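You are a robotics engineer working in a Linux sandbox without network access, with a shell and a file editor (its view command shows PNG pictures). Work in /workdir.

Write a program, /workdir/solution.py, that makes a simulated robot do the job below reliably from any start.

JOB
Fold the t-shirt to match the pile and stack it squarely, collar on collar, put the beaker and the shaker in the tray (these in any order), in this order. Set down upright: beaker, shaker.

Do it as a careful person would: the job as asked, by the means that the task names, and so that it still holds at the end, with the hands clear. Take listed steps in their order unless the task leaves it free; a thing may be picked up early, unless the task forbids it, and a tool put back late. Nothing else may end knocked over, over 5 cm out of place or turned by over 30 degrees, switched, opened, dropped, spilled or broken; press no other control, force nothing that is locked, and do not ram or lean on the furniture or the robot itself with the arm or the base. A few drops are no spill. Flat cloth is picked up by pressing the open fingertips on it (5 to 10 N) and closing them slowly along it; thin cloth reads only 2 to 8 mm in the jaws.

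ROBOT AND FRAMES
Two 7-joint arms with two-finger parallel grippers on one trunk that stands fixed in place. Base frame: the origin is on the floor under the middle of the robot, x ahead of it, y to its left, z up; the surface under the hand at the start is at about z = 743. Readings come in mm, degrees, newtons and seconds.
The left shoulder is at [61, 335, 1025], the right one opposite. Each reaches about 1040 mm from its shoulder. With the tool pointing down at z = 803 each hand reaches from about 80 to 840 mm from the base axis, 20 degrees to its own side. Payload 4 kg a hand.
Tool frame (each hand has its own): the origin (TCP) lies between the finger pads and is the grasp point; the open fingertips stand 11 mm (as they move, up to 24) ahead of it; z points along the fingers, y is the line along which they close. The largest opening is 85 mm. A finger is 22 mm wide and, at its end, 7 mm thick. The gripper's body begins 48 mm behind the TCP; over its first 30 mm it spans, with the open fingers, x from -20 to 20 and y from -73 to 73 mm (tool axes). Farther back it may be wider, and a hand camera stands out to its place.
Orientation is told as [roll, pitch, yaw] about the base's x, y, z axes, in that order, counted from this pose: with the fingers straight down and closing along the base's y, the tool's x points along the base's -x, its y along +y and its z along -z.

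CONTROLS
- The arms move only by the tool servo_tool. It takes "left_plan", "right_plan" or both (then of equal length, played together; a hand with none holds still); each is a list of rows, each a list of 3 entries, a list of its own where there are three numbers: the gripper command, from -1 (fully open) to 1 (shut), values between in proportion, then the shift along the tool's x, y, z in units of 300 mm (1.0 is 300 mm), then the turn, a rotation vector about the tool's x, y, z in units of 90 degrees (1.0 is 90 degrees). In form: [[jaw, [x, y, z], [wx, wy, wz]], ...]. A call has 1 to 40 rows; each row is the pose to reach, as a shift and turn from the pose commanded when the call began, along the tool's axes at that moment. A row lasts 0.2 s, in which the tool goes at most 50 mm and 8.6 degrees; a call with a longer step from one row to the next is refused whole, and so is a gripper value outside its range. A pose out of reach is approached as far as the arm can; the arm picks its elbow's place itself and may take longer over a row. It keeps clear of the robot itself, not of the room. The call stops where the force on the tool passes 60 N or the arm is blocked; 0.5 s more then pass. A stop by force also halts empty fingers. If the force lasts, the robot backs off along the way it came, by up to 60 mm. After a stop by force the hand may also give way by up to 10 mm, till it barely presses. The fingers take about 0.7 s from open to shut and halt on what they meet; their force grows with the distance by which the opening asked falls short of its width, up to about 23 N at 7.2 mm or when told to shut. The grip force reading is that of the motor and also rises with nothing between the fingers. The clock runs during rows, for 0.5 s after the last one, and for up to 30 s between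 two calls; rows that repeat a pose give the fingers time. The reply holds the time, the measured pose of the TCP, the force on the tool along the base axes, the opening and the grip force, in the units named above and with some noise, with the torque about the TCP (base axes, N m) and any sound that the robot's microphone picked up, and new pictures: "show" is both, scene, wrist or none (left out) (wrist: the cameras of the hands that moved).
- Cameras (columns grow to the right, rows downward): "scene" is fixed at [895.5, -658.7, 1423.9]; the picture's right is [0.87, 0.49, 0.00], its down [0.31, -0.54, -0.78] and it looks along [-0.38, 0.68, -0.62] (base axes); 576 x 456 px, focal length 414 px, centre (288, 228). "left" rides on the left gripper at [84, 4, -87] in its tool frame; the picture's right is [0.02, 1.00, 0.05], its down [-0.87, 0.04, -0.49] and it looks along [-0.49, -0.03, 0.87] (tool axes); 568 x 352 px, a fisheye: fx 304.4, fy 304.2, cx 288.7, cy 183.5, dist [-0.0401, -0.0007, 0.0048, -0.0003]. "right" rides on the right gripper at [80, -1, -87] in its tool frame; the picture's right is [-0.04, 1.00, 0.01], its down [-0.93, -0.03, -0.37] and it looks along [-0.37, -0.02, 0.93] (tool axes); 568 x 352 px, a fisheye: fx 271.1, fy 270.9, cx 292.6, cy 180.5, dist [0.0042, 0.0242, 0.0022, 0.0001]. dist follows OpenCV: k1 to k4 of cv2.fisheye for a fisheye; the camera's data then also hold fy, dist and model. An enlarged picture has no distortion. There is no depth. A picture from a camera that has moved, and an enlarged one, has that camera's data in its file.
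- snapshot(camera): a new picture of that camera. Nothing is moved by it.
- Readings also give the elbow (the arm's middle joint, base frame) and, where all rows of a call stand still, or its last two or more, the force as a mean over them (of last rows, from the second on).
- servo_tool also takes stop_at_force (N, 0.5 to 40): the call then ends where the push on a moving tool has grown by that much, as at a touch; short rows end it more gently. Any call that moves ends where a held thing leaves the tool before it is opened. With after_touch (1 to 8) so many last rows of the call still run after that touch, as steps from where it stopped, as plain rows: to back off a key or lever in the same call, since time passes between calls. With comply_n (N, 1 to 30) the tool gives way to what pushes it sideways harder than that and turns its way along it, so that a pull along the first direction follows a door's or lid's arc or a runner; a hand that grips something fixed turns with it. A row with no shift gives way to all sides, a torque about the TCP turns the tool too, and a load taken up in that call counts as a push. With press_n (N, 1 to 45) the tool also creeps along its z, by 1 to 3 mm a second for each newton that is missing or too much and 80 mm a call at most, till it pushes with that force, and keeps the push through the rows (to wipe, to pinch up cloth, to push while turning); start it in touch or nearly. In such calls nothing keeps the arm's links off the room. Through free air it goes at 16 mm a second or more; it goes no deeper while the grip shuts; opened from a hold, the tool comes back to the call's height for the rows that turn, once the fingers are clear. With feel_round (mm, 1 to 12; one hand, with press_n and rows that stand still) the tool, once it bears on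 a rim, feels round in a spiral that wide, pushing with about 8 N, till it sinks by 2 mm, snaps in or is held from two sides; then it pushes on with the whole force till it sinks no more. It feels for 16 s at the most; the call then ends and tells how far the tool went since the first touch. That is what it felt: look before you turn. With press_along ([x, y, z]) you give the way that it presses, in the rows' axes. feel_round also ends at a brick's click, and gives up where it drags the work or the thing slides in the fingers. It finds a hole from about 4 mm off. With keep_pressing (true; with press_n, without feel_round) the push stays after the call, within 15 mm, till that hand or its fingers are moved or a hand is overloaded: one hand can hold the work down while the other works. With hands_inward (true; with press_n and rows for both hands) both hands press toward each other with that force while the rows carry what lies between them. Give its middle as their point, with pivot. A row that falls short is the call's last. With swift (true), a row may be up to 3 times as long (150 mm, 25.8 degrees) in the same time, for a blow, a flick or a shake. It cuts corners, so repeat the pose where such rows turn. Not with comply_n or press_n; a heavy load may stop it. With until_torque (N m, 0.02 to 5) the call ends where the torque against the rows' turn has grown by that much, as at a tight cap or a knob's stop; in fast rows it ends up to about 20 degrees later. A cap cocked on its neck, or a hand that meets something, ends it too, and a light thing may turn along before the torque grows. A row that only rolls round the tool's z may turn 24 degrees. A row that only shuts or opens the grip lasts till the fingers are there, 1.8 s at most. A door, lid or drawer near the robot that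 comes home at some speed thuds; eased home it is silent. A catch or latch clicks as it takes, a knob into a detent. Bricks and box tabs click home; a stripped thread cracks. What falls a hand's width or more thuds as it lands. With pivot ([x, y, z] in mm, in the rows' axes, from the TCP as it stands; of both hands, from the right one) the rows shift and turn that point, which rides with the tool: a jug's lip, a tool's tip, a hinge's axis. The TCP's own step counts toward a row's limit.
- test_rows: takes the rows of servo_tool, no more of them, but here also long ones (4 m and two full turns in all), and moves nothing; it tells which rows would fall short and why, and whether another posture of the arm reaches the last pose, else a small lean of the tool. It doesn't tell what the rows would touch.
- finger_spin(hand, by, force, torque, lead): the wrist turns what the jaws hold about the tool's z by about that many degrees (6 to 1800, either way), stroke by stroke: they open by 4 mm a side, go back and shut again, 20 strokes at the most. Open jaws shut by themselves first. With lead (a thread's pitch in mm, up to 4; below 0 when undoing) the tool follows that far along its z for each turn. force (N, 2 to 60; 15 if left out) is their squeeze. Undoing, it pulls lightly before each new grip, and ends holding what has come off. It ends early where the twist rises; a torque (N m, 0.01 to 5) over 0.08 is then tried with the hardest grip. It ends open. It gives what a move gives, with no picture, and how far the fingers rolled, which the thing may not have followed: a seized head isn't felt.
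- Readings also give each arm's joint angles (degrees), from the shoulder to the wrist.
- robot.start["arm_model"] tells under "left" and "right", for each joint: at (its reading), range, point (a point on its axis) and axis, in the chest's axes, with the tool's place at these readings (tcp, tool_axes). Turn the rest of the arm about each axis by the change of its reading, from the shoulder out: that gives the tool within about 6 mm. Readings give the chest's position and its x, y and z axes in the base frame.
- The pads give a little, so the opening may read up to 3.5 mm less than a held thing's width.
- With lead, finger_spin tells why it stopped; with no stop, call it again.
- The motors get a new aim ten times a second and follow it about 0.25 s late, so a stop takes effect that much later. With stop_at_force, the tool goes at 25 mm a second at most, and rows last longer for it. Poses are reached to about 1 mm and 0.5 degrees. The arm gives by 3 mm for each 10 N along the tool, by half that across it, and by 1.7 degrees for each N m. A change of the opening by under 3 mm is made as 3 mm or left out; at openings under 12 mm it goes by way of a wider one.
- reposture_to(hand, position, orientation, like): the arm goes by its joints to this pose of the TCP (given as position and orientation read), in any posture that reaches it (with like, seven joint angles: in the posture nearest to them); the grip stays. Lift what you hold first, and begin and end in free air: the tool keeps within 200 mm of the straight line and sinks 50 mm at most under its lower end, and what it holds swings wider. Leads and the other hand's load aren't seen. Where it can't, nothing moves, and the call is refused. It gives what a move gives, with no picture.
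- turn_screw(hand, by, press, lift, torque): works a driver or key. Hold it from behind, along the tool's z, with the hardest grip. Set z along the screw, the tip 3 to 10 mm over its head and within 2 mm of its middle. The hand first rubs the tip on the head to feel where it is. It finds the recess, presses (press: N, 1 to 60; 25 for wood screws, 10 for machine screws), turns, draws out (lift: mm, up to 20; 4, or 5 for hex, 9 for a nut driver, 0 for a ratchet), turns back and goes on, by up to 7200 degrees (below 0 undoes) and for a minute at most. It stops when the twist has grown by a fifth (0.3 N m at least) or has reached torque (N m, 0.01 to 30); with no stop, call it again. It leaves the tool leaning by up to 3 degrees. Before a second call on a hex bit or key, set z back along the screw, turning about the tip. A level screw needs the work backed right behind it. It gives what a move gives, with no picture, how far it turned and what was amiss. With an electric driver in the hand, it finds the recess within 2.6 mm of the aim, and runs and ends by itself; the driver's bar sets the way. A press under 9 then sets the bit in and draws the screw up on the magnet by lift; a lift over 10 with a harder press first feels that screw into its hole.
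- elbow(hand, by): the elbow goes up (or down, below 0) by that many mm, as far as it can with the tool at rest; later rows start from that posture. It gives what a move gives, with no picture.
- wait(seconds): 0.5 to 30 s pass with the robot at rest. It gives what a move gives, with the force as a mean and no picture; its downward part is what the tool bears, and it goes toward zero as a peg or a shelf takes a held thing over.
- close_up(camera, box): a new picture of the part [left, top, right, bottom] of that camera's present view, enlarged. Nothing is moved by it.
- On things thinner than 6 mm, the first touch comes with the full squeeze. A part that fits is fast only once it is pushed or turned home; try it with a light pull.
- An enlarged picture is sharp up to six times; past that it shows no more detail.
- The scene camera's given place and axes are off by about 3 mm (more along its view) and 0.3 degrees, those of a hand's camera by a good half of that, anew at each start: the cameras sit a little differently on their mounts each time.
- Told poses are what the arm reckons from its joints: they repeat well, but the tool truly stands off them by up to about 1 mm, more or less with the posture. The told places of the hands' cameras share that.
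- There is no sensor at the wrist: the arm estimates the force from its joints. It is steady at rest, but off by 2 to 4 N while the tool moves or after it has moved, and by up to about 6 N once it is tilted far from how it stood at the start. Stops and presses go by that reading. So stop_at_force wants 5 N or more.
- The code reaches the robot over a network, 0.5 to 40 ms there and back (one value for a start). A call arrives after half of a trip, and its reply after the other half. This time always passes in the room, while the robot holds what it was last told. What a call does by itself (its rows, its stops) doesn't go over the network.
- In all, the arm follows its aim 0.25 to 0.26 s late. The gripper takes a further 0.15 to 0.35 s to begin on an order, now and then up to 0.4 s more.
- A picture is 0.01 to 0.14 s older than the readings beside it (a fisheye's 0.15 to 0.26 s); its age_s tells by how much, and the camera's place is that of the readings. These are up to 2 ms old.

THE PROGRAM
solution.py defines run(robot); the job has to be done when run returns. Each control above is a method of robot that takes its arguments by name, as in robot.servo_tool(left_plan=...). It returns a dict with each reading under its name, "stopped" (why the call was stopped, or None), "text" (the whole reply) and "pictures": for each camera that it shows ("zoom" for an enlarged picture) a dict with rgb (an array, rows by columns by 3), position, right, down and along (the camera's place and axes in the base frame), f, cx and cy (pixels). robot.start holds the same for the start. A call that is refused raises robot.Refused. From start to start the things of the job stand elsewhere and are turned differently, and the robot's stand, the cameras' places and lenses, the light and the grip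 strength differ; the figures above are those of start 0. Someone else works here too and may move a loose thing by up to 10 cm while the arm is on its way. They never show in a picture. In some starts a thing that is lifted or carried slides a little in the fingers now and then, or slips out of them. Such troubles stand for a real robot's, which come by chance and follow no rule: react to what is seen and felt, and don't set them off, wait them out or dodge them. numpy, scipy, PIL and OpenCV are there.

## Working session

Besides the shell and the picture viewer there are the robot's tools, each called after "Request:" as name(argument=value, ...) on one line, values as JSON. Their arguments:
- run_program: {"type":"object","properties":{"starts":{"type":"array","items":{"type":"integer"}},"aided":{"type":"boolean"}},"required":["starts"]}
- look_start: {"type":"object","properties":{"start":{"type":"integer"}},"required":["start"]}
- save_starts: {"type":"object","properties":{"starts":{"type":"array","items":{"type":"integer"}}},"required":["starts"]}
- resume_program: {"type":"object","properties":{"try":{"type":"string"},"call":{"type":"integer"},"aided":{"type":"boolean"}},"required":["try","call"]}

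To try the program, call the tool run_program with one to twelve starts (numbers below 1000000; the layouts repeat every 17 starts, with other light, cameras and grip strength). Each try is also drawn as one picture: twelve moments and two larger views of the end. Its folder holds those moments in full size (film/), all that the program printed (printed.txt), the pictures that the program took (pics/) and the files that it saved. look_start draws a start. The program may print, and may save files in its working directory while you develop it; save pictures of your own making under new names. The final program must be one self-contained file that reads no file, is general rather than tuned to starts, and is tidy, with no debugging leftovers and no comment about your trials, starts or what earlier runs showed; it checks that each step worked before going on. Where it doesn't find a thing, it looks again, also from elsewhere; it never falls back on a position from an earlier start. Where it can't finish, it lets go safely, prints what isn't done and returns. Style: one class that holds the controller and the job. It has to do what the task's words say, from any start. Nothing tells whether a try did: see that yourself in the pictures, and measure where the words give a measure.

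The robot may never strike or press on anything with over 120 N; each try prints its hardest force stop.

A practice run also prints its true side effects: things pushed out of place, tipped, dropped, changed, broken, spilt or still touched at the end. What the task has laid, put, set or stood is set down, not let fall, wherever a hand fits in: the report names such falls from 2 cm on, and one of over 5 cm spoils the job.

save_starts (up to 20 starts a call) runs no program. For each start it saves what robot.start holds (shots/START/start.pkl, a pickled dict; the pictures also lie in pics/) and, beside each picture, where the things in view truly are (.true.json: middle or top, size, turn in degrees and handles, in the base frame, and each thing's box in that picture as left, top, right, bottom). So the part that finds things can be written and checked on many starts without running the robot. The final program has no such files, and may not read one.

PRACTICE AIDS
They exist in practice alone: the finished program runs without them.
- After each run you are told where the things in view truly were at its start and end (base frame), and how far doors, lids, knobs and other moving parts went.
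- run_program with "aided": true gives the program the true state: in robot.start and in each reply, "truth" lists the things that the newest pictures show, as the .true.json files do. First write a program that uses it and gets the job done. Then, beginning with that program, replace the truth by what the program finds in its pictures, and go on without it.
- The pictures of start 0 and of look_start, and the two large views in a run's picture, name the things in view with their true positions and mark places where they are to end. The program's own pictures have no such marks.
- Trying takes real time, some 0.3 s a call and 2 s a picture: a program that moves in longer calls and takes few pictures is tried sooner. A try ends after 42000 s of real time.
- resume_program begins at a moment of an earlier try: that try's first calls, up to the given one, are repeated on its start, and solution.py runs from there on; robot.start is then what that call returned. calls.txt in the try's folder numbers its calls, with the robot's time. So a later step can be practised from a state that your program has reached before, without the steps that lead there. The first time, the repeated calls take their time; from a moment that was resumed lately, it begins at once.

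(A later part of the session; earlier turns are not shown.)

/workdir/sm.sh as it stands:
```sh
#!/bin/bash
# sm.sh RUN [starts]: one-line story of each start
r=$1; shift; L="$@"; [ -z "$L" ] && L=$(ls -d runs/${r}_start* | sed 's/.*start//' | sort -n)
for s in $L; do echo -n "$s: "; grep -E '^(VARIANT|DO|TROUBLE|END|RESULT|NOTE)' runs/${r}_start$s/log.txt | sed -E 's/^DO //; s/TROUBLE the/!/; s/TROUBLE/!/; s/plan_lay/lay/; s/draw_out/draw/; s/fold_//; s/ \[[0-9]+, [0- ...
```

```bash
cd /workdir && cat e6.py && wc -l src/*.py solution.py
```

```text
class Dev(Base):
    def main(s):
        s.survey()
        T=s.robot.truth;p=T['folded teal t-shirt']
        s.rng=np.random.default_rng(int(abs(p['centre'][0]*1000+p['centre'][1])))
        c=lambda *a:a[s.rng.integers(len(a))]
        s.WIPE=8; s.STAIR=0; s.ONWARD=6; s.ACROSS=c(34,44); s.RISE=c(8,14); k=c(162,174); s.SHOULDER=np.array([52+(k-160)*0.636,k])
        log('VARIANT',s.ACROSS,s.RISE,k)
        s.persist(s.clear_the_table,4)
        s.persist(s.fold_and_stack,2)
        s.judge()
        s.persist(s.fill_tray,4); s.go_home(*HANDS)
    def lies_ready(s,shirt,b,lays):
        neck,angle=b['neck'],b['angle'];m=shirt['mask']
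        missing = sample(clearance_map(m), neck + turned(EDGE, angle))
        extra = cKDTree(np.vstack([EDGE, FABRIC])).query(turned(outline(m) - neck, -angle))[0]
        if m.sum()*4>115000: log('NOTE',I([missing[np.abs(EDGE[:, 1]) < 80].max(),missing[np.abs(EDGE[:, 1]) < 160].max(),missing.max(),extra.max(),wrap(angle-bearing(s.ahead))]))
        r=Base.lies_ready(s,shirt,b,lays)
        if not r and _time.time()-_T0>3000: raise Exception('time')
        return r
   162 src/00_head.py
    71 src/10_view.py
   128 src/15_shape.py
   279 src/20_motion.py
   192 src/30_survey.py
   316 src/40_cups.py
   113 src/50_cloth.py
   152 src/55_spread.py
   153 src/60_fold.py
  1714 solution.py
  3280 total
```

Request:
run_program(starts=[0,1,2,3,5,8,9,10,11,12,15,16], aided=true)

```text
start 0: the program ran to its end; ended at 675 s after 349 calls; force stops 0; side effects: none; picture: runs/020_start0/film.png
truly, at the start (base frame, mm): teal t-shirt middle [475.0, 452.0, 776.0], its own corners (two of the hem, then the upper outer ends) [[474.0, 404.0, 744.0], [449.0, 466.0, 744.0], [413.0, 526.0, 744.0], [535.0, 402.0, 744.0]], the middle of its top edge [453.0, 483.0, 795.0], 18% lying open; beaker middle [627.0, 324.0, 773.0], turned -146.0 degrees; tray top [701.0, -247.0, 748.0], turned -99.0 degrees; shaker middle [686.0, 497.0, 779.0], turned -111.0 degrees; folded teal t-shirt middle [482.0, -285.0, 774.0], turned -84.0 degrees; folded teal t-shirt middle [494.0, -278.0, 753.0], turned -87.0 degrees
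truly, at the end (base frame, mm): teal t-shirt middle [485.0, 108.0, 760.0], its own corners (two of the hem, then the upper outer ends) [[389.0, 132.0, 748.0], [388.0, 46.0, 761.0], [505.0, 114.0, 754.0], [488.0, 129.0, 768.0]], the middle of its top edge [387.0, 109.0, 745.0], 24% lying open; beaker middle [839.0, -347.0, 773.0], turned -164.0 degrees; tray top [701.0, -247.0, 748.0], turned -99.0 degrees; shaker middle [843.0, -224.0, 779.0], turned -116.0 degrees
e Exception('time')
                                        ^^^^^^^^^^^^^^^^^^^^^^^
Exception: time

start 1: the program ran to its end; ended at 534 s after 246 calls; force stops 0; side effects: none; picture: runs/020_start1/film.png
truly, at the start (base frame, mm): teal t-shirt middle [473.0, 432.0, 777.0], its own corners (two of the hem, then the upper outer ends) [[442.0, 395.0, 745.0], [461.0, 459.0, 745.0], [468.0, 529.0, 745.0], [489.0, 356.0, 744.0]], the middle of its top edge [474.0, 470.0, 795.0], 18% lying open; beaker middle [609.0, 349.0, 771.0], turned 33.0 degrees; tray top [759.0, -273.0, 748.0], turned -65.0 degrees; shaker middle [740.0, 248.0, 782.0], turned 101.0 degrees; folded teal t-shirt middle [545.0, -305.0, 774.0], turned -81.0 degrees; folded teal t-shirt middle [554.0, -299.0, 753.0], turned -84.0 degrees
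truly, at the end (base frame, mm): teal t-shirt middle [470.0, 224.0, 755.0], its own corners (two of the hem, then the upper outer ends) [[476.0, 391.0, 750.0], [556.0, 202.0, 745.0], [447.0, -15.0, 751.0], [560.0, 232.0, 748.0]], the middle of its top edge [565.0, 145.0, 745.0], 38% lying open; beaker middle [893.0, -220.0, 771.0], turned 22.0 degrees; tray top [759.0, -273.0, 748.0], turned -65.0 degrees; shaker middle [888.0, -404.0, 782.0], turned 62.0 degrees
e Exception('time')
                                        ^^^^^^^^^^^^^^^^^^^^^^^
Exception: time

start 2: the program ran to its end; ended at 705 s after 328 calls; force stops 0; side effects: none; picture: runs/020_start2/film.png
truly, at the start (base frame, mm): teal t-shirt middle [582.0, 338.0, 764.0], its own corners (two of the hem, then the upper outer ends) [[553.0, 299.0, 732.0], [569.0, 363.0, 732.0], [574.0, 433.0, 732.0], [602.0, 262.0, 732.0]], the middle of its top edge [582.0, 376.0, 783.0], 19% lying open; beaker middle [707.0, 174.0, 760.0], turned 42.0 degrees; tray top [606.0, -423.0, 736.0], turned -102.0 degrees; shaker middle [795.0, 263.0, 771.0], turned 44.0 degrees; folded teal t-shirt middle [424.0, -380.0, 762.0], turned -99.0 degrees; folded teal t-shirt middle [437.0, -377.0, 741.0], turned -102.0 degrees
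truly, at the end (base frame, mm): teal t-shirt middle [415.0, -376.0, 786.0], its own corners (two of the hem, then the upper outer ends) [[525.0, -369.0, 797.0], [508.0, -442.0, 793.0], [428.0, -332.0, 785.0], [424.0, -429.0, 782.0]], the middle of its top edge [503.0, -390.0, 794.0], 26% lying open; beaker middle [597.0, -463.0, 765.0], turned -28.0 degrees; tray top [606.0, -423.0, 736.0], turned -102.0 degrees; shaker middle [616.0, -388.0, 776.0], turned 15.0 degrees

start 3: the program ran to its end; ended at 546 s after 283 calls; force stops 0; side effects: none; picture: runs/020_start3/film.png
truly, at the start (base frame, mm): teal t-shirt middle [455.0, 174.0, 777.0], its own corners (two of the hem, then the upper outer ends) [[425.0, 136.0, 745.0], [442.0, 200.0, 745.0], [449.0, 270.0, 745.0], [473.0, 98.0, 744.0]], the middle of its top edge [456.0, 212.0, 795.0], 18% lying open; beaker middle [641.0, 331.0, 772.0], turned 57.0 degrees; tray top [661.0, -432.0, 748.0], turned -72.0 degrees; shaker middle [621.0, 55.0, 780.0], turned -51.0 degrees; folded teal t-shirt middle [438.0, -470.0, 774.0], turned -89.0 degrees; folded teal t-shirt middle [448.0, -465.0, 753.0], turned -92.0 degrees
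truly, at the end (base frame, mm): teal t-shirt middle [410.0, -494.0, 803.0], its own corners (two of the hem, then the upper outer ends) [[529.0, -426.0, 807.0], [532.0, -506.0, 798.0], [383.0, -486.0, 801.0], [390.0, -462.0, 807.0]], the middle of its top edge [437.0, -556.0, 825.0], 29% lying open; beaker middle [647.0, -396.0, 777.0], turned 85.0 degrees; tray top [661.0, -432.0, 748.0], turned -72.0 degrees; shaker middle [672.0, -470.0, 785.0], turned 17.0 degrees

start 5: the program ran to its end; ended at 880 s after 442 calls; force stops 0; side effects: none; picture: runs/020_start5/film.png
truly, at the start (base frame, mm): teal t-shirt middle [579.0, 180.0, 778.0], its own corners (two of the hem, then the upper outer ends) [[563.0, 134.0, 746.0], [558.0, 201.0, 746.0], [541.0, 269.0, 746.0], [621.0, 114.0, 745.0]], the middle of its top edge [567.0, 216.0, 796.0], 18% lying open; beaker middle [752.0, 394.0, 770.0], turned 89.0 degrees; tray top [766.0, -434.0, 749.0], turned -96.0 degrees; shaker middle [701.0, 236.0, 780.0], turned 171.0 degrees; folded teal t-shirt middle [569.0, -484.0, 775.0], turned -90.0 degrees; folded teal t-shirt middle [579.0, -481.0, 754.0], turned -93.0 degrees; tray middle [766.0, -434.0, 752.0], turned -96.0 degrees
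truly, at the end (base frame, mm): teal t-shirt middle [603.0, -19.0, 759.0], its own corners (two of the hem, then the upper outer ends) [[507.0, 24.0, 772.0], [534.0, -90.0, 768.0], [624.0, -42.0, 771.0], [585.0, -62.0, 752.0]], the middle of its top edge [496.0, -32.0, 746.0], 27% lying open; beaker middle [768.0, -397.0, 775.0], turned 39.0 degrees; tray top [766.0, -434.0, 749.0], turned -96.0 degrees; shaker middle [763.0, -477.0, 785.0], turned 152.0 degrees

start 8: the program ran to its end; ended at 534 s after 211 calls; force stops 0; side effects: none; picture: runs/020_start8/film.png
truly, at the start (base frame, mm): teal t-shirt middle [377.0, 296.0, 770.0], its own corners (two of the hem, then the upper outer ends) [[372.0, 247.0, 738.0], [352.0, 311.0, 738.0], [320.0, 373.0, 738.0], [433.0, 241.0, 737.0]], the middle of its top edge [357.0, 328.0, 788.0], 19% lying open; beaker middle [563.0, 474.0, 766.0], turned 26.0 degrees; tray top [621.0, -367.0, 741.0], turned -97.0 degrees; shaker middle [552.0, 297.0, 775.0], turned 108.0 degrees; tray middle [621.0, -367.0, 744.0], turned -97.0 degrees; folded teal t-shirt middle [412.0, -407.0, 767.0], turned -84.0 degrees; folded teal t-shirt middle [421.0, -403.0, 746.0], turned -86.0 degrees
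truly, at the end (base frame, mm): teal t-shirt middle [487.0, 58.0, 746.0], its own corners (two of the hem, then the upper outer ends) [[655.0, 218.0, 738.0], [644.0, -68.0, 739.0], [433.0, -186.0, 745.0], [454.0, 291.0, 753.0]], the middle of its top edge [377.0, 58.0, 738.0], 62% lying open; beaker middle [768.0, -338.0, 766.0], turned -4.0 degrees; tray top [621.0, -367.0, 741.0], turned -97.0 degrees; shaker middle [766.0, -468.0, 775.0], turned 57.0 degrees
e Exception('time')
                                        ^^^^^^^^^^^^^^^^^^^^^^^
Exception: time

start 9: the program ran to its end; ended at 582 s after 285 calls; force stops 0; side effects: none; picture: runs/020_start9/film.png
truly, at the start (base frame, mm): teal t-shirt middle [448.0, 167.0, 764.0], its own corners (two of the hem, then the upper outer ends) [[442.0, 119.0, 733.0], [424.0, 183.0, 732.0], [394.0, 247.0, 733.0], [502.0, 111.0, 732.0]], the middle of its top edge [429.0, 200.0, 783.0], 18% lying open; beaker middle [526.0, 297.0, 757.0], turned 75.0 degrees; tray top [774.0, -459.0, 736.0], turned -75.0 degrees; shaker middle [607.0, 30.0, 768.0], turned 117.0 degrees; folded teal t-shirt middle [572.0, -479.0, 762.0], turned -78.0 degrees; folded teal t-shirt middle [582.0, -474.0, 741.0], turned -80.0 degrees
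truly, at the end (base frame, mm): teal t-shirt middle [448.0, 307.0, 747.0], its own corners (two of the hem, then the upper outer ends) [[431.0, 201.0, 733.0], [345.0, 309.0, 747.0], [490.0, 264.0, 741.0], [526.0, 250.0, 732.0]], the middle of its top edge [437.0, 187.0, 739.0], 34% lying open; beaker middle [901.0, -373.0, 757.0], turned 52.0 degrees; tray top [774.0, -459.0, 736.0], turned -75.0 degrees; shaker middle [837.0, -623.0, 768.0], turned 77.0 degrees
e Exception('time')
                                        ^^^^^^^^^^^^^^^^^^^^^^^
Exception: time

start 10: the program ran to its end; ended at 574 s after 274 calls; force stops 0; side effects: none; picture: runs/020_start10/film.png
truly, at the start (base frame, mm): teal t-shirt middle [489.0, 294.0, 769.0], its own corners (two of the hem, then the upper outer ends) [[472.0, 248.0, 737.0], [469.0, 314.0, 737.0], [454.0, 383.0, 738.0], [529.0, 227.0, 737.0]], the middle of its top edge [478.0, 330.0, 788.0], 18% lying open; beaker middle [685.0, 161.0, 762.0], turned 124.0 degrees; tray top [736.0, -396.0, 741.0], turned -92.0 degrees; shaker middle [556.0, 420.0, 775.0], turned -83.0 degrees; folded teal t-shirt middle [545.0, -409.0, 767.0], turned -83.0 degrees; folded teal t-shirt middle [556.0, -402.0, 746.0], turned -86.0 degrees; tray middle [736.0, -396.0, 744.0], turned -92.0 degrees
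truly, at the end (base frame, mm): teal t-shirt middle [520.0, 58.0, 742.0], its own corners (two of the hem, then the upper outer ends) [[652.0, 218.0, 738.0], [417.0, 277.0, 738.0], [621.0, 40.0, 737.0], [638.0, -120.0, 745.0]], the middle of its top edge [447.0, -112.0, 738.0], 53% lying open; beaker middle [878.0, -493.0, 762.0], turned 83.0 degrees; tray top [736.0, -396.0, 741.0], turned -92.0 degrees; shaker middle [879.0, -370.0, 775.0], turned -154.0 degrees
e Exception('time')
                                        ^^^^^^^^^^^^^^^^^^^^^^^
Exception: time

start 11: the program ran to its end; ended at 798 s after 384 calls; force stops 0; side effects: none; picture: runs/020_start11/film.png
truly, at the start (base frame, mm): teal t-shirt middle [545.0, 381.0, 772.0], its own corners (two of the hem, then the upper outer ends) [[522.0, 339.0, 740.0], [528.0, 405.0, 740.0], [522.0, 475.0, 740.0], [576.0, 310.0, 740.0]], the middle of its top edge [539.0, 419.0, 791.0], 19% lying open; beaker middle [667.0, 288.0, 767.0], turned 90.0 degrees; tray top [766.0, -261.0, 743.0], turned -101.0 degrees; shaker middle [734.0, 458.0, 776.0], turned 163.0 degrees; folded teal t-shirt middle [533.0, -265.0, 770.0], turned -90.0 degrees; folded teal t-shirt middle [543.0, -261.0, 749.0], turned -93.0 degrees
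truly, at the end (base frame, mm): teal t-shirt middle [530.0, -267.0, 797.0], its own corners (two of the hem, then the upper outer ends) [[615.0, -207.0, 803.0], [613.0, -288.0, 804.0], [556.0, -255.0, 786.0], [503.0, -240.0, 794.0]], the middle of its top edge [612.0, -271.0, 794.0], 25% lying open; beaker middle [760.0, -297.0, 772.0], turned 119.0 degrees; tray top [766.0, -261.0, 743.0], turned -101.0 degrees; shaker middle [773.0, -225.0, 781.0], turned 102.0 degrees

start 12: the program ran to its end; ended at 671 s after 322 calls; force stops 0; side effects: none; picture: runs/020_start12/film.png
truly, at the start (base frame, mm): teal t-shirt middle [475.0, 448.0, 777.0], its own corners (two of the hem, then the upper outer ends) [[461.0, 401.0, 745.0], [454.0, 468.0, 745.0], [434.0, 535.0, 745.0], [520.0, 384.0, 744.0]], the middle of its top edge [462.0, 484.0, 795.0], 18% lying open; beaker middle [566.0, 268.0, 770.0], turned -37.0 degrees; tray top [763.0, -264.0, 748.0], turned -95.0 degrees; shaker middle [656.0, 459.0, 783.0], turned 65.0 degrees; folded teal t-shirt middle [535.0, -189.0, 775.0], turned -76.0 degrees; folded teal t-shirt middle [545.0, -182.0, 753.0], turned -79.0 degrees; tray middle [763.0, -264.0, 751.0], turned -95.0 degrees
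truly, at the end (base frame, mm): teal t-shirt middle [459.0, 222.0, 759.0], its own corners (two of the hem, then the upper outer ends) [[388.0, 268.0, 751.0], [369.0, 170.0, 761.0], [439.0, 234.0, 763.0], [476.0, 227.0, 763.0]], the middle of its top edge [347.0, 233.0, 745.0], 28% lying open; beaker middle [887.0, -387.0, 770.0], turned -87.0 degrees; tray top [763.0, -264.0, 748.0], turned -95.0 degrees; shaker middle [859.0, -107.0, 783.0], turned 16.0 degrees
e Exception('time')
                                        ^^^^^^^^^^^^^^^^^^^^^^^
Exception: time

start 15: the program ran to its end; ended at 744 s after 392 calls; force stops 0; side effects: none; picture: runs/020_start15/film.png
truly, at the start (base frame, mm): teal t-shirt middle [521.0, 445.0, 775.0], its own corners (two of the hem, then the upper outer ends) [[506.0, 399.0, 743.0], [501.0, 465.0, 743.0], [484.0, 534.0, 743.0], [563.0, 379.0, 742.0]], the middle of its top edge [510.0, 481.0, 793.0], 18% lying open; beaker middle [775.0, 289.0, 770.0], turned 6.0 degrees; tray top [750.0, -243.0, 746.0], turned -80.0 degrees; shaker middle [661.0, 382.0, 781.0], turned -11.0 degrees
truly, at the end (base frame, mm): teal t-shirt middle [529.0, -282.0, 797.0], its own corners (two of the hem, then the upper outer ends) [[611.0, -216.0, 809.0], [636.0, -299.0, 796.0], [506.0, -269.0, 799.0], [525.0, -293.0, 795.0]], the middle of its top edge [614.0, -282.0, 793.0], 27% lying open; beaker middle [756.0, -280.0, 774.0], turned -34.0 degrees; tray top [751.0, -243.0, 746.0], turned -80.0 degrees; shaker middle [744.0, -204.0, 786.0], turned -95.0 degrees

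start 16: the program ran to its end; ended at 620 s after 297 calls; force stops 0; side effects: none; picture: runs/020_start16/film.png
truly, at the start (base frame, mm): teal t-shirt middle [399.0, 292.0, 774.0], its own corners (two of the hem, then the upper outer ends) [[366.0, 256.0, 742.0], [389.0, 319.0, 742.0], [401.0, 388.0, 742.0], [411.0, 215.0, 742.0]], the middle of its top edge [403.0, 330.0, 793.0], 18% lying open; beaker middle [608.0, 256.0, 771.0], turned 132.0 degrees; tray top [620.0, -410.0, 745.0], turned -82.0 degrees; shaker middle [530.0, 246.0, 780.0], turned -142.0 degrees; folded teal t-shirt middle [425.0, -431.0, 772.0], turned -82.0 degrees; folded teal t-shirt middle [436.0, -424.0, 751.0], turned -84.0 degrees
truly, at the end (base frame, mm): teal t-shirt middle [408.0, 36.0, 748.0], its own corners (two of the hem, then the upper outer ends) [[594.0, -88.0, 748.0], [341.0, -231.0, 750.0], [471.0, 31.0, 742.0], [516.0, 230.0, 748.0]], the middle of its top edge [303.0, 209.0, 742.0], 67% lying open; beaker middle [760.0, -379.0, 771.0], turned 134.0 degrees; tray top [620.0, -410.0, 745.0], turned -82.0 degrees; shaker middle [764.0, -507.0, 780.0], turned 147.0 degrees
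e Exception('time')
                                        ^^^^^^^^^^^^^^^^^^^^^^^
Exception: time
```

```bash
cd /workdir && ./sm.sh 020 | cut -c1-900
```

```text
0: V 34 14 162;! shaker did not get to its place;draw 181 -0.04;lay 207 0.3 S 0 -1;NOTE [22,22,23,19,3];lay 222 0.62 H 0 1;lay 237 0.73 S 0 1;NOTE [8,11,41,8,-2];sides 251 0.82;over 251;over 265;NOTE strip [439,186,94] True;across 279;stack 294 [223,187,91] 3 ;NOTE piled [222,191,90] [-5,3] 21 False;stack 329 [211,191,85] 11 ;! folded shirt does not match the pile;END w3061;
1: V 44 14 174;draw 73 -0.01;lay 97 0.41 H 0 1;lay 111 0.8 S 0 1;NOTE [6,7,13,13,0];sides 125 0.89;over 125;over 140;NOTE strip [450,192,93] True;across 154;stack 169 [221,192,92] -1 ;NOTE piled [226,194,90] [-24,-6] 14 False;stack 203 [275,246,74] 33 ;! folded shirt does not match the pile;draw 220 0.19;END w3165;
2: V 44 8 162;draw 74 0.01;draw 98 0.14;draw 123 0.17;draw 148 0.37;lay 173 0.47 S 0 1;lay 173 0.47 S 90 1;NOTE [11,18,34,25,84];lay 188 0.69 S 0 1;NOTE [14,18,18,26,2];sides 202 0.77;over 202;over 217;NOTE strip [436,185,95] True;across 231;stack 245 [231,185,93] 5 ;NOTE piled [211,186,94] [-11,1] 4 True;RESULT [[-98,92],[-94,-91],[99,-87],[102,92],[80,2]] top 49.;fill_tray 268;END w3709;
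3: V 44 14 162;draw 74 0.0;lay 98 0.49 H 0 1;lay 112 0.77 S 0 1;NOTE [4,4,18,11,2];sides 126 0.89;over 126;over 140;NOTE strip [441,190,95] True;across 154;stack 170 [217,195,93] 4 ;! print does not show on top;! shirt was not found;RESULT [[-120,38],[-90,-108],[93,-93],[92,83],[-3,-86]] top ;fill_tray 221;END w2286;
5: V 44 14 162;! shaker did not get to its place;draw 142 0.04;lay 168 0.41 H 0 1;lay 182 0.69 S 0 1;NOTE [4,7,30,10,-1];sides 196 0.84;over 196;over 210;NOTE strip [445,201,91] False;! shirt's sides did not fold straight;draw 241 0.37;lay 267 0.5 S 0 1;lay 267 0.5 S 90 1;NOTE [22,24,35,25,83];lay 281 0.61 S 0 1;NOTE [7,12,40,22,3];sides 295 0.83;over 295;over 309;NOTE strip [434,200,94] True;across 323;stack 337 [233,205,92] 2 ;NOTE piled [223,210,83] [-22,-11] 27 False;stack 373 [226,214,84] 5 ;! folded shirt does not match the pile;RESULT [[-77,534],[-46,371],[140,379],[91,579],[-73,452]] to;fill_tray 378;END w3722;
8: V 34 8 162;draw 81 -0.01;draw 109 0.27;draw 134 0.25;draw 158 0.22;draw 183 0.23;END w3019;
9: V 34 8 174;! shaker did not get to its place;draw 119 -0.03;lay 144 0.32 H 0 1;lay 158 0.71 S 0 1;NOTE [3,6,14,22,1];sides 172 0.84;over 172;over 186;NOTE strip [446,197,93] True;across 200;stack 215 [237,193,92] 0 ;NOTE piled [215,195,91] [-8,-18] 24 False;stack 251 [203,194,82] 5 ;! folded shirt does not match the pile;draw 270 0.14;END w3062;
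10: V 34 14 162;draw 97 0.03;lay 122 0.38 H 0 1;lay 136 0.72 S 0 1;NOTE [6,8,34,11,-1];sides 150 0.81;over 150;over 165;NOTE strip [442,196,94] True;across 180;stack 195 [228,193,93] -1 ;NOTE piled [223,206,86] [-35,-16] 29 False;stack 231 [200,203,81] 5 ;! folded shirt does not match the pile;draw 248 0.1;END w3191;
11: V 44 8 162;draw 109 0.0;lay 134 0.36 S 0 -1;NOTE [24,30,30,18,-8];lay 149 0.6 S 0 1;NOTE [22,24,26,13,2];lay 163 0.61 H 0 1;lay 180 0.43 H 0 1;lay 194 0.7 S 0 1;NOTE [9,16,79,19,2];lay 208 0.7 S 0 1;NOTE [8,12,69,11,2];lay 222 0.72 H 0 1;lay 236 0.57 S 0 1;NOTE [6,7,57,8,-4];sides 250 0.78;over 250;over 264;NOTE strip [440,196,92] True;across 279;stack 294 [234,195,92] -7 ;NOTE piled [211,196,91] [-4,1] 10 True;RESULT [[-81,92],[-90,-92],[103,-85],[91,99],[79,-6]] top 52;fill_tray 317;END w3798;
12: V 44 14 162;! shaker did not get to its place;draw 119 -0.04;draw 143 0.26;lay 167 0.47 S 0 1;lay 167 0.47 S 90 1;NOTE [16,17,22,15,92];lay 181 0.7 S 0 1;NOTE [26,26,26,19,-3];lay 196 0.72 H 0 1;lay 210 0.71 S 0 1;NOTE [16,19,21,8,-6];sides 224 0.8;over 224;over 238;NOTE strip [451,205,89] True;across 252;stack 268 [226,211,88] -10 ;NOTE piled [223,217,89] [-4,-5] 21 False;stack 304 [223,216,86] -14 ;! folded shirt does not match the pile;END w3551;
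15: V 44 8 174;! shaker did not get to its place;draw 108 -0.02;draw 133 0.24;lay 158 0.5 H 0 1;lay 172 0.69 S 0 1;NOTE [6,7,24,10,-7];sides 186 0.86;over 186;over 200;NOTE strip [443,194,93] True;across 215;stack 230 [237,195,90] -3 ;NOTE piled [222,191,90] [-15,-8] 14 True;RESULT [[-91,80],[-92,-105],[103,-79],[94,93],[74,-11]] top ;fill_tray 254;! shaker did not get to its place;fill_tray 331;END w3093;
16: V 34 8 174;draw 101 0.03;lay 128 0.34 H 0 1;lay 142 0.58 S 0 1;NOTE [6,10,17,20,-1];sides 156 0.82;over 156;over 170;NOTE strip [437,189,95] True;across 185;stack 199 [236,189,92] 4 ;NOTE piled [241,190,91] [26,3] 25 False;stack 235 [230,202,84] 1 ;! folded shirt does not match the pile;draw 254 0.23;! cloth slipped or caught;draw 269 0.21;END w3300;
```

```bash
cd /workdir && cat src/50_cloth.py src/55_spread.py
```

```text
    # ------------------------------------------------------------------ handling cloth

    def see_shirt(self, around, radius=350.0, hands=HANDS):
        """The shirt's patch on the table, from above."""
        for _ in range(3):
            self.travel(**{hand: self.overhead(hand, around + 150 * SIDE[hand] * self.along - 60 * self.ahead, 400)
                           for hand in hands})
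            views = [self.look(hand, around, radius, level=3) for hand in hands]
            seen = np.any([view["seen"] for view in views], axis=0)
            cloth = seen & np.all([view["cloth"] | ~view["seen"] for view in views], axis=0)
            cloth &= ~morph(self.pile["mask"], cv2.MORPH_DILATE, 12) & (self.on_table(GRID)[..., 1] < self.ends[1])
            parts = blobs(filled(morph(morph(cloth, cv2.MORPH_OPEN, 2), cv2.MORPH_CLOSE, 4)), 12000)
            if parts:
                self.places["shirt"], around = parts[0], middle(parts[0])
                if len(hands) == 1 or seen[morph(parts[0], cv2.MORPH_DILATE, 6)].all():
                    break
            radius += 100
        if not parts:
            raise Trouble("the shirt was not found")
        return {"mask": parts[0], "outline": outline(parts[0]), "views": views,
                "printed": morph(hull(parts[0]), cv2.MORPH_ERODE, 6) & ~cloth}

    def lane(self):
        """Where the free part of the table begins and ends, along the table."""
        return self.on_table(GRID[self.places["pile"] | self.places["tray"]])[:, 1].max() + 20, self.ends[1]

    def pinch(self, gap, **poses):
        """Press the open fingertips on the cloth and close them; tells whether every hand got hold."""
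        for hand in sorted(poses, key=lambda hand: -poses[hand][X]):
            self.approach(hand, poses[hand])
        self.travel(60, **{hand: self.above(hand, changed(at, gap=gap, up=60), 0) for hand, at in poses.items()})
        for gap, push in ((gap, 8), (gap + 14, 11)):
            empty = {hand: changed(at, gap=gap, up=7) for hand, at in poses.items() if not self.holds(hand)}
            if empty:
                self.move(speed=110, **{hand: [changed(at, up=25)] * (0 if self.at[hand][GAP] else 4) + [at]
                                        for hand, at in empty.items()})
                down = -unit(sum(tool_axes(at)[2] for at in empty.values()))
                self.play({hand: [changed(self.at[hand], gap=gap * share) for share in (1, 1, 1, 1, 0.5, 0)]
                           for hand in empty}, press_n=push, press_along=down.tolist())
            for hand in empty:
                self.at[hand][Z] -= 0.65 * push  # the arm's give
        return self.holds(*poses)

    def holds(self, *hands):
        return all(self.at[hand][GAP] == 0 and self.gap(hand) > 0.5 for hand in hands)

    def let_go(self, rise=2.0, **strokes):
        """Open the fingers, rise that much and stroke off over the edge that they held, which lays it flat."""
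        self.set_gap(45, *strokes)
        paths = {}
        for hand, stroke in strokes.items():
            *low, high = (self.reaching(hand, changed(self.at[hand], self.at[hand][:2] + share * stroke, up=up))
                          for share, up in ((0.3, rise), (1, rise), (1, rise + 55)))
            paths[hand] = [*low, self.above(hand, high, 0)]
        self.move(speed=150, **paths)

    def reaching(self, hand, at):
        """The pose with its fingers tipped away from the shoulder as far as the arm's stretch demands."""
        way = heading(self.azimuth(hand, at) - at[TURN])
        for _ in range(10):
            if self.joints_for(hand, at)[1] < 12:
                at = at + [0, 0, 1.4 * abs(way[1]), 0, *(3 * way), 0]
        return at

    def follow(self, poses):
        """Lead the hands that hold the cloth through their poses; bring it back if it slips or catches."""
        done, last = 0, min(len(path) for path in poses.values()) - 1
        for skip in range(1, 4):
            stopped = self.move(740, 125, **{hand: path[min(done + skip, last):] for hand, path in poses.items()})
            misses = sum(np.linalg.norm(path[:, :3] - self.at[hand][:3], axis=1) for hand, path in poses.items())
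            if misses[-1] < 25:
                return
            done += misses[done:].argmin()
            if stopped or not self.holds(*poses):
                break
        self.move(740, 125, **{hand: [changed(at, up=10) for at in path[done::-1]] for hand, path in poses.items()})
        self.let_go(**dict.fromkeys(poses, 0))
        raise Trouble("the cloth slipped or caught")

    def carry_cloth(self, poses, stroke, gap=PINCH, rise=2.0, spread=0.0):
        """Pinch the cloth at the first poses, lead it through the others and stroke off, onward and apart."""
        if poses is None:
            raise Trouble("the hands cannot make that move with the cloth")
        if not self.pinch(gap, **{hand: path[0] for hand, path in poses.items()}):
            self.let_go(**dict.fromkeys(poses, 0))
            raise Trouble("the fingers missed the cloth")
        self.follow(poses)
        between = np.mean([path[-1, :2] for path in poses.values()], axis=0)
        self.let_go(rise, **{hand: stroke + spread * unit(path[-1, :2] - between) for hand, path in poses.items()})

    def swings(self, grips, facings, stations, final_facings, level=0.0):
        """Choices for carrying two places of an edge through stations of middle, height, bearing and width.

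        The facings are the edge's outward normals at those places, at the start and at the end.
        """
        line = bearing(grips[0] - grips[1]), distance(*grips)
        stations = [(np.mean(grips, axis=0), level + up, *line) for up in (0, 30)] + stations
        keys, choices = np.array([[*place, *rest] for place, *rest in stations]), []
        for order in permutations(HANDS):
            angles = wrap(keys[:, 3] - 90 * SIDE[order[0]])
            if np.abs(angles).max() > 120:
                continue
            rows, choice = resample(np.c_[keys[:, :3], angles, keys[:, 4]], 40), {}
            arm, progress = heading(rows[:, 3] + 90).T * rows[:, 4:] / 2, np.linspace(0, 1, len(rows))
            for hand, *ends in zip(order, facings, final_facings):
                slants = np.array([bearing(facing) for facing in ends]) - angles[[0, -1]]
                side = np.sign(np.prod(np.cos(np.radians(slants))))
                choice[hand] = np.c_[rows[:, :2] + SIDE[hand] * arm, rows[:, 2],
                                     rows[:, 3] + 90 + np.interp(progress, [0.1, 0.7], wrap(slants, 180)),
                                     np.interp(progress, [0.1, 0.9], [1, side])]
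            choices.append(choice)
        return choices

    # ------------------------------------------------------------------ spreading the shirt

    def spread(self):
        """Work the shirt till it lies flat on its front, with its collar toward the robot.

        The last lay is one by the shoulders, as only that draws out both layers of the hem.
        """
        around, held, lays = middle(self.places["shirt"]), [], []
        for _ in range(18):
            shirt = self.see_shirt(around)
            match = match_shirt(shirt["mask"])
            if lays[-1:] != ["hem"] and self.lies_ready(shirt, match, len(lays)):
                return shirt, match
            try:
                around = self.lay_flat(shirt, match, lays)
                if around is None:
                    around, held = self.draw_out(shirt, match, held)
            except Trouble as trouble:
                self.report(trouble)
                around = middle(shirt["mask"])
        raise Trouble("the shirt would not lie flat")

    def lies_ready(self, shirt, match, lays):
        """Whether the shirt lies on its front in the place for folding; each lay so far allows its sleeves more."""
        neck, angle = match["neck"], match["angle"]
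        missing = sample(clearance_map(shirt["mask"]), neck + turned(EDGE, angle))
        extra = cKDTree(np.vstack([EDGE, FABRIC])).query(turned(shirt["outline"] - neck, -angle))[0]
        allowed = np.interp(np.abs(EDGE[:, 1]), (80, 150, 200), (16, 20 + 2 * lays, min(30 + 8 * lays, 62)))
        return ((missing < allowed).all() and extra.max() < 24 + 2 * lays and not self.face_up(shirt, match)
                and abs(wrap(angle - bearing(self.ahead))) < 14
                and 2 < self.on_table(shirt["outline"])[:, 0].min() < 85)

    def face_up(self, shirt, match):
        """Whether the print shows where the chest lies."""
        return sample(shirt["printed"], match["fabric"][ON_CHEST]).mean() > 0.28

    def free_point(self, shirt, match, wishes, side):
        """The first of several points of the shirt's edge, on one side, that lies free on the table, or None."""
        points = (edge_point(shirt, match, np.multiply(wish, (1, side))) for wish in wishes)
        return next((point for point in points if point and sample(clearance_map(~self.table), point[1]) > 8), None)

    def lay_flat(self, shirt, match, lays):
        """Lift the shirt by its shoulders or its hem and lay it out; adds that to the lays and returns where, or None.

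        The hem is preferred while the neck is turned over, and after two lays by the shoulders. If the arms
        cannot bring the shirt onto its front at once, it is laid another way for a second go.
        """
        down = (-1) ** (round(match["folds"][len(EDGE):][ON_CHEST].mean()) + self.face_up(shirt, match))
        holds = [("shoulders", np.outer([1, 0.85, 0.7], self.SHOULDER), -15, 65),
                 ("hem", HEM - [(0, 30), (0, 55)], 35, 25)]
        if match["shows"][ON_NECK].mean() < 0.4 and lays[-2:] != ["hem"] * 2 or lays[-2:] == ["shoulders"] * 2:
            holds.reverse()
        for name, wishes, onward, apart in holds:
            points = [self.free_point(shirt, match, wishes, side) for side in (1, -1)]
            if None in points:
                continue
            for turn, mirror in ((0, down), (90, down), (90, -down), (0, -down), (180, down), (180, -down)):
                poses, around, trail = self.plan_lay(match, points, bearing(self.ahead) + turn, mirror)
                if poses:
                    lays.append(name)
                    self.carry_cloth(poses, -onward * trail, spread=apart)
                    return around
        return None

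    def plan_lay(self, match, points, angle, mirror):
        """Poses that lift the shirt by two points of its edge and lay it with its hem toward a bearing.

        Also gives the shirt's new middle and the way that it trails from the hands.
        """
        keys, places, normals = map(np.array, zip(*points))
        flat = turned(np.vstack([EDGE[keys] - (BITE + PINCH / 2) * EDGE_NORMALS[keys], EDGE]) * [1, mirror], angle)
        beyond, along = self.on_table(flat).T
        flat += (28 - beyond.min()) * self.ahead + max(self.lane()[0] + 20 - along.min(), -along.mean()) * self.along
        end, line = flat[:2].mean(0), flat[0] - flat[1]
        trail = unit(left_of(line)) * np.sign((flat.mean(0) - end) @ left_of(line))
        length, width = ((flat - end) @ trail).max(), np.linalg.norm(line) - 2
        start = end + (length + 50) * trail
        stations = [((match["fabric"].mean(0) + start) / 2, 0.75 * length, bearing(places[0] - places[1]), width),
                    (start, length + 40, bearing(line), width), (end, 6, bearing(line), width)]
        facings = turned(EDGE_NORMALS[keys] * [1, mirror], angle)
        return self.steer_hands(self.swings(places - BITE * normals, normals, stations, facings)), flat.mean(0), trail

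    def choose_tip(self, shirt, match, shunned):
        """A corner of the shirt that lies free, or else a tip of its outline away from the shunned places."""
        border = shirt["outline"][sample(clearance_map(~self.table), shirt["outline"]) > 12]
        bulk = sample(cv2.GaussianBlur(np.float32(shirt["mask"]), (0, 0), 30 / CELL), border)
        merit = np.linalg.norm(border - middle(shirt["mask"]) + self.chance.normal(0, 15, 2), axis=1) - 600 * bulk
        for place in shunned:
            merit -= 300 * (np.linalg.norm(border - place, axis=1) < 150)
        for wish in (CUFF - 12, HEM - (0, 16)):
            for corner in filter(None, (self.free_point(shirt, match, [wish], side) for side in (1, -1))):
                merit += 600 * (np.linalg.norm(border - corner[1], axis=1) < 25)
        return border[merit.argmax()]

    def bite_at(self, shirt, tip):
        """Where to pinch a tip of the outline, and the bearing of the edge there."""
        inward = unit(middle(shirt["mask"] & (np.linalg.norm(GRID - tip, axis=-1) < 35)) - tip)
        return tip + 1.4 * BITE * inward, bearing(inward) + 90

    def draw_out(self, shirt, match, shunned):
        """Hang the shirt from a tip and trail it along the table, which brings out its farthest corner.

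        Returns where it then lies, and places not to hang it from next: they may hold two layers together.
        """
        first, last = self.lane()
        end = min(last - 70, max(first + 60, -230) + 720)
        start, end = self.spot(200, max(first + 60, end - 720)), self.spot(200, end)
        grip, edge = self.bite_at(shirt, self.choose_tip(shirt, match, shunned))
        across = edge + wrap(bearing(self.ahead) - edge, 180)
        path = resample([(*grip, 0, edge, 1), (*grip, 60, edge, 1), (*(middle(shirt["mask"]) + start) / 2, 450, across, 1),
                         (*start, 530, across, 1), (*end, 20, across, 1)], 45)
        self.go_home("right")
        poses = self.steer_hands([{"left": path}])
        if poses is None or not self.pinch(PINCH + 4, left=poses["left"][0]):
            self.let_go(left=0)
            return middle(shirt["mask"]), [grip]
        self.follow(poses)
        around = self.open_out(end)
        return around, [self.at[hand][:2] for hand in HANDS[:1 + len(shunned) % 2]]

    def open_out(self, held):
        """Take the trailing corner with the right hand too, stretch the shirt and lay it out; returns where."""
        shirt = self.see_shirt(held - 280 * self.along, hands=["right"])
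        tail = shirt["outline"][np.linalg.norm(shirt["outline"] - held, axis=1).argmax()]
        grip, edge = self.bite_at(shirt, tail)
        poses = self.steer_hands([{"right": np.array([(*grip, up, edge, 1) for up in (0, 30, 60)])}])
        if distance(grip, held) < 280 or not poses or not self.pinch(PINCH + 4, right=poses["right"][0]):
            self.let_go(left=50 * self.along, right=0)
            return middle(shirt["mask"])
        centre, width = max(self.lane()[0] + 330, 0), distance(grip, held) - 25

        def pair(beyond, height):
            return {hand: self.within_reach(hand, pose(self.spot(beyond, centre + SIDE[hand] * width / 2),
                                                       self.table_z + height, bearing(self.ahead), height / 12))
                    for hand in HANDS}

        self.move(spin=70, **{hand: [changed(self.at[hand], up=45), at] for hand, at in pair(300, 420).items()})
        slack_pull = self.force("right") - self.force("left")
        for _ in range(6):
            width += 20
            self.move(**pair(300, 420))
            pull = (self.force("right") - self.force("left") - slack_pull)[:2] @ self.along / 2
            if pull > 2.5 or width > distance(HEM, CUFF * (1, -1)) - 25 or not self.holds(*HANDS):
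                break
        width -= 10
        stations = [pair(520, 400), pair(310, 205), pair(100, 7)]
        self.move(spin=70, **{hand: [station[hand] for station in stations] for hand in HANDS})
        if not self.arrived("left", stations[-1]["left"]):
            self.move(**stations[-1])
        self.let_go(**{hand: 45 * SIDE[hand] * self.along for hand in HANDS})
        return self.spot(230, centre)
```

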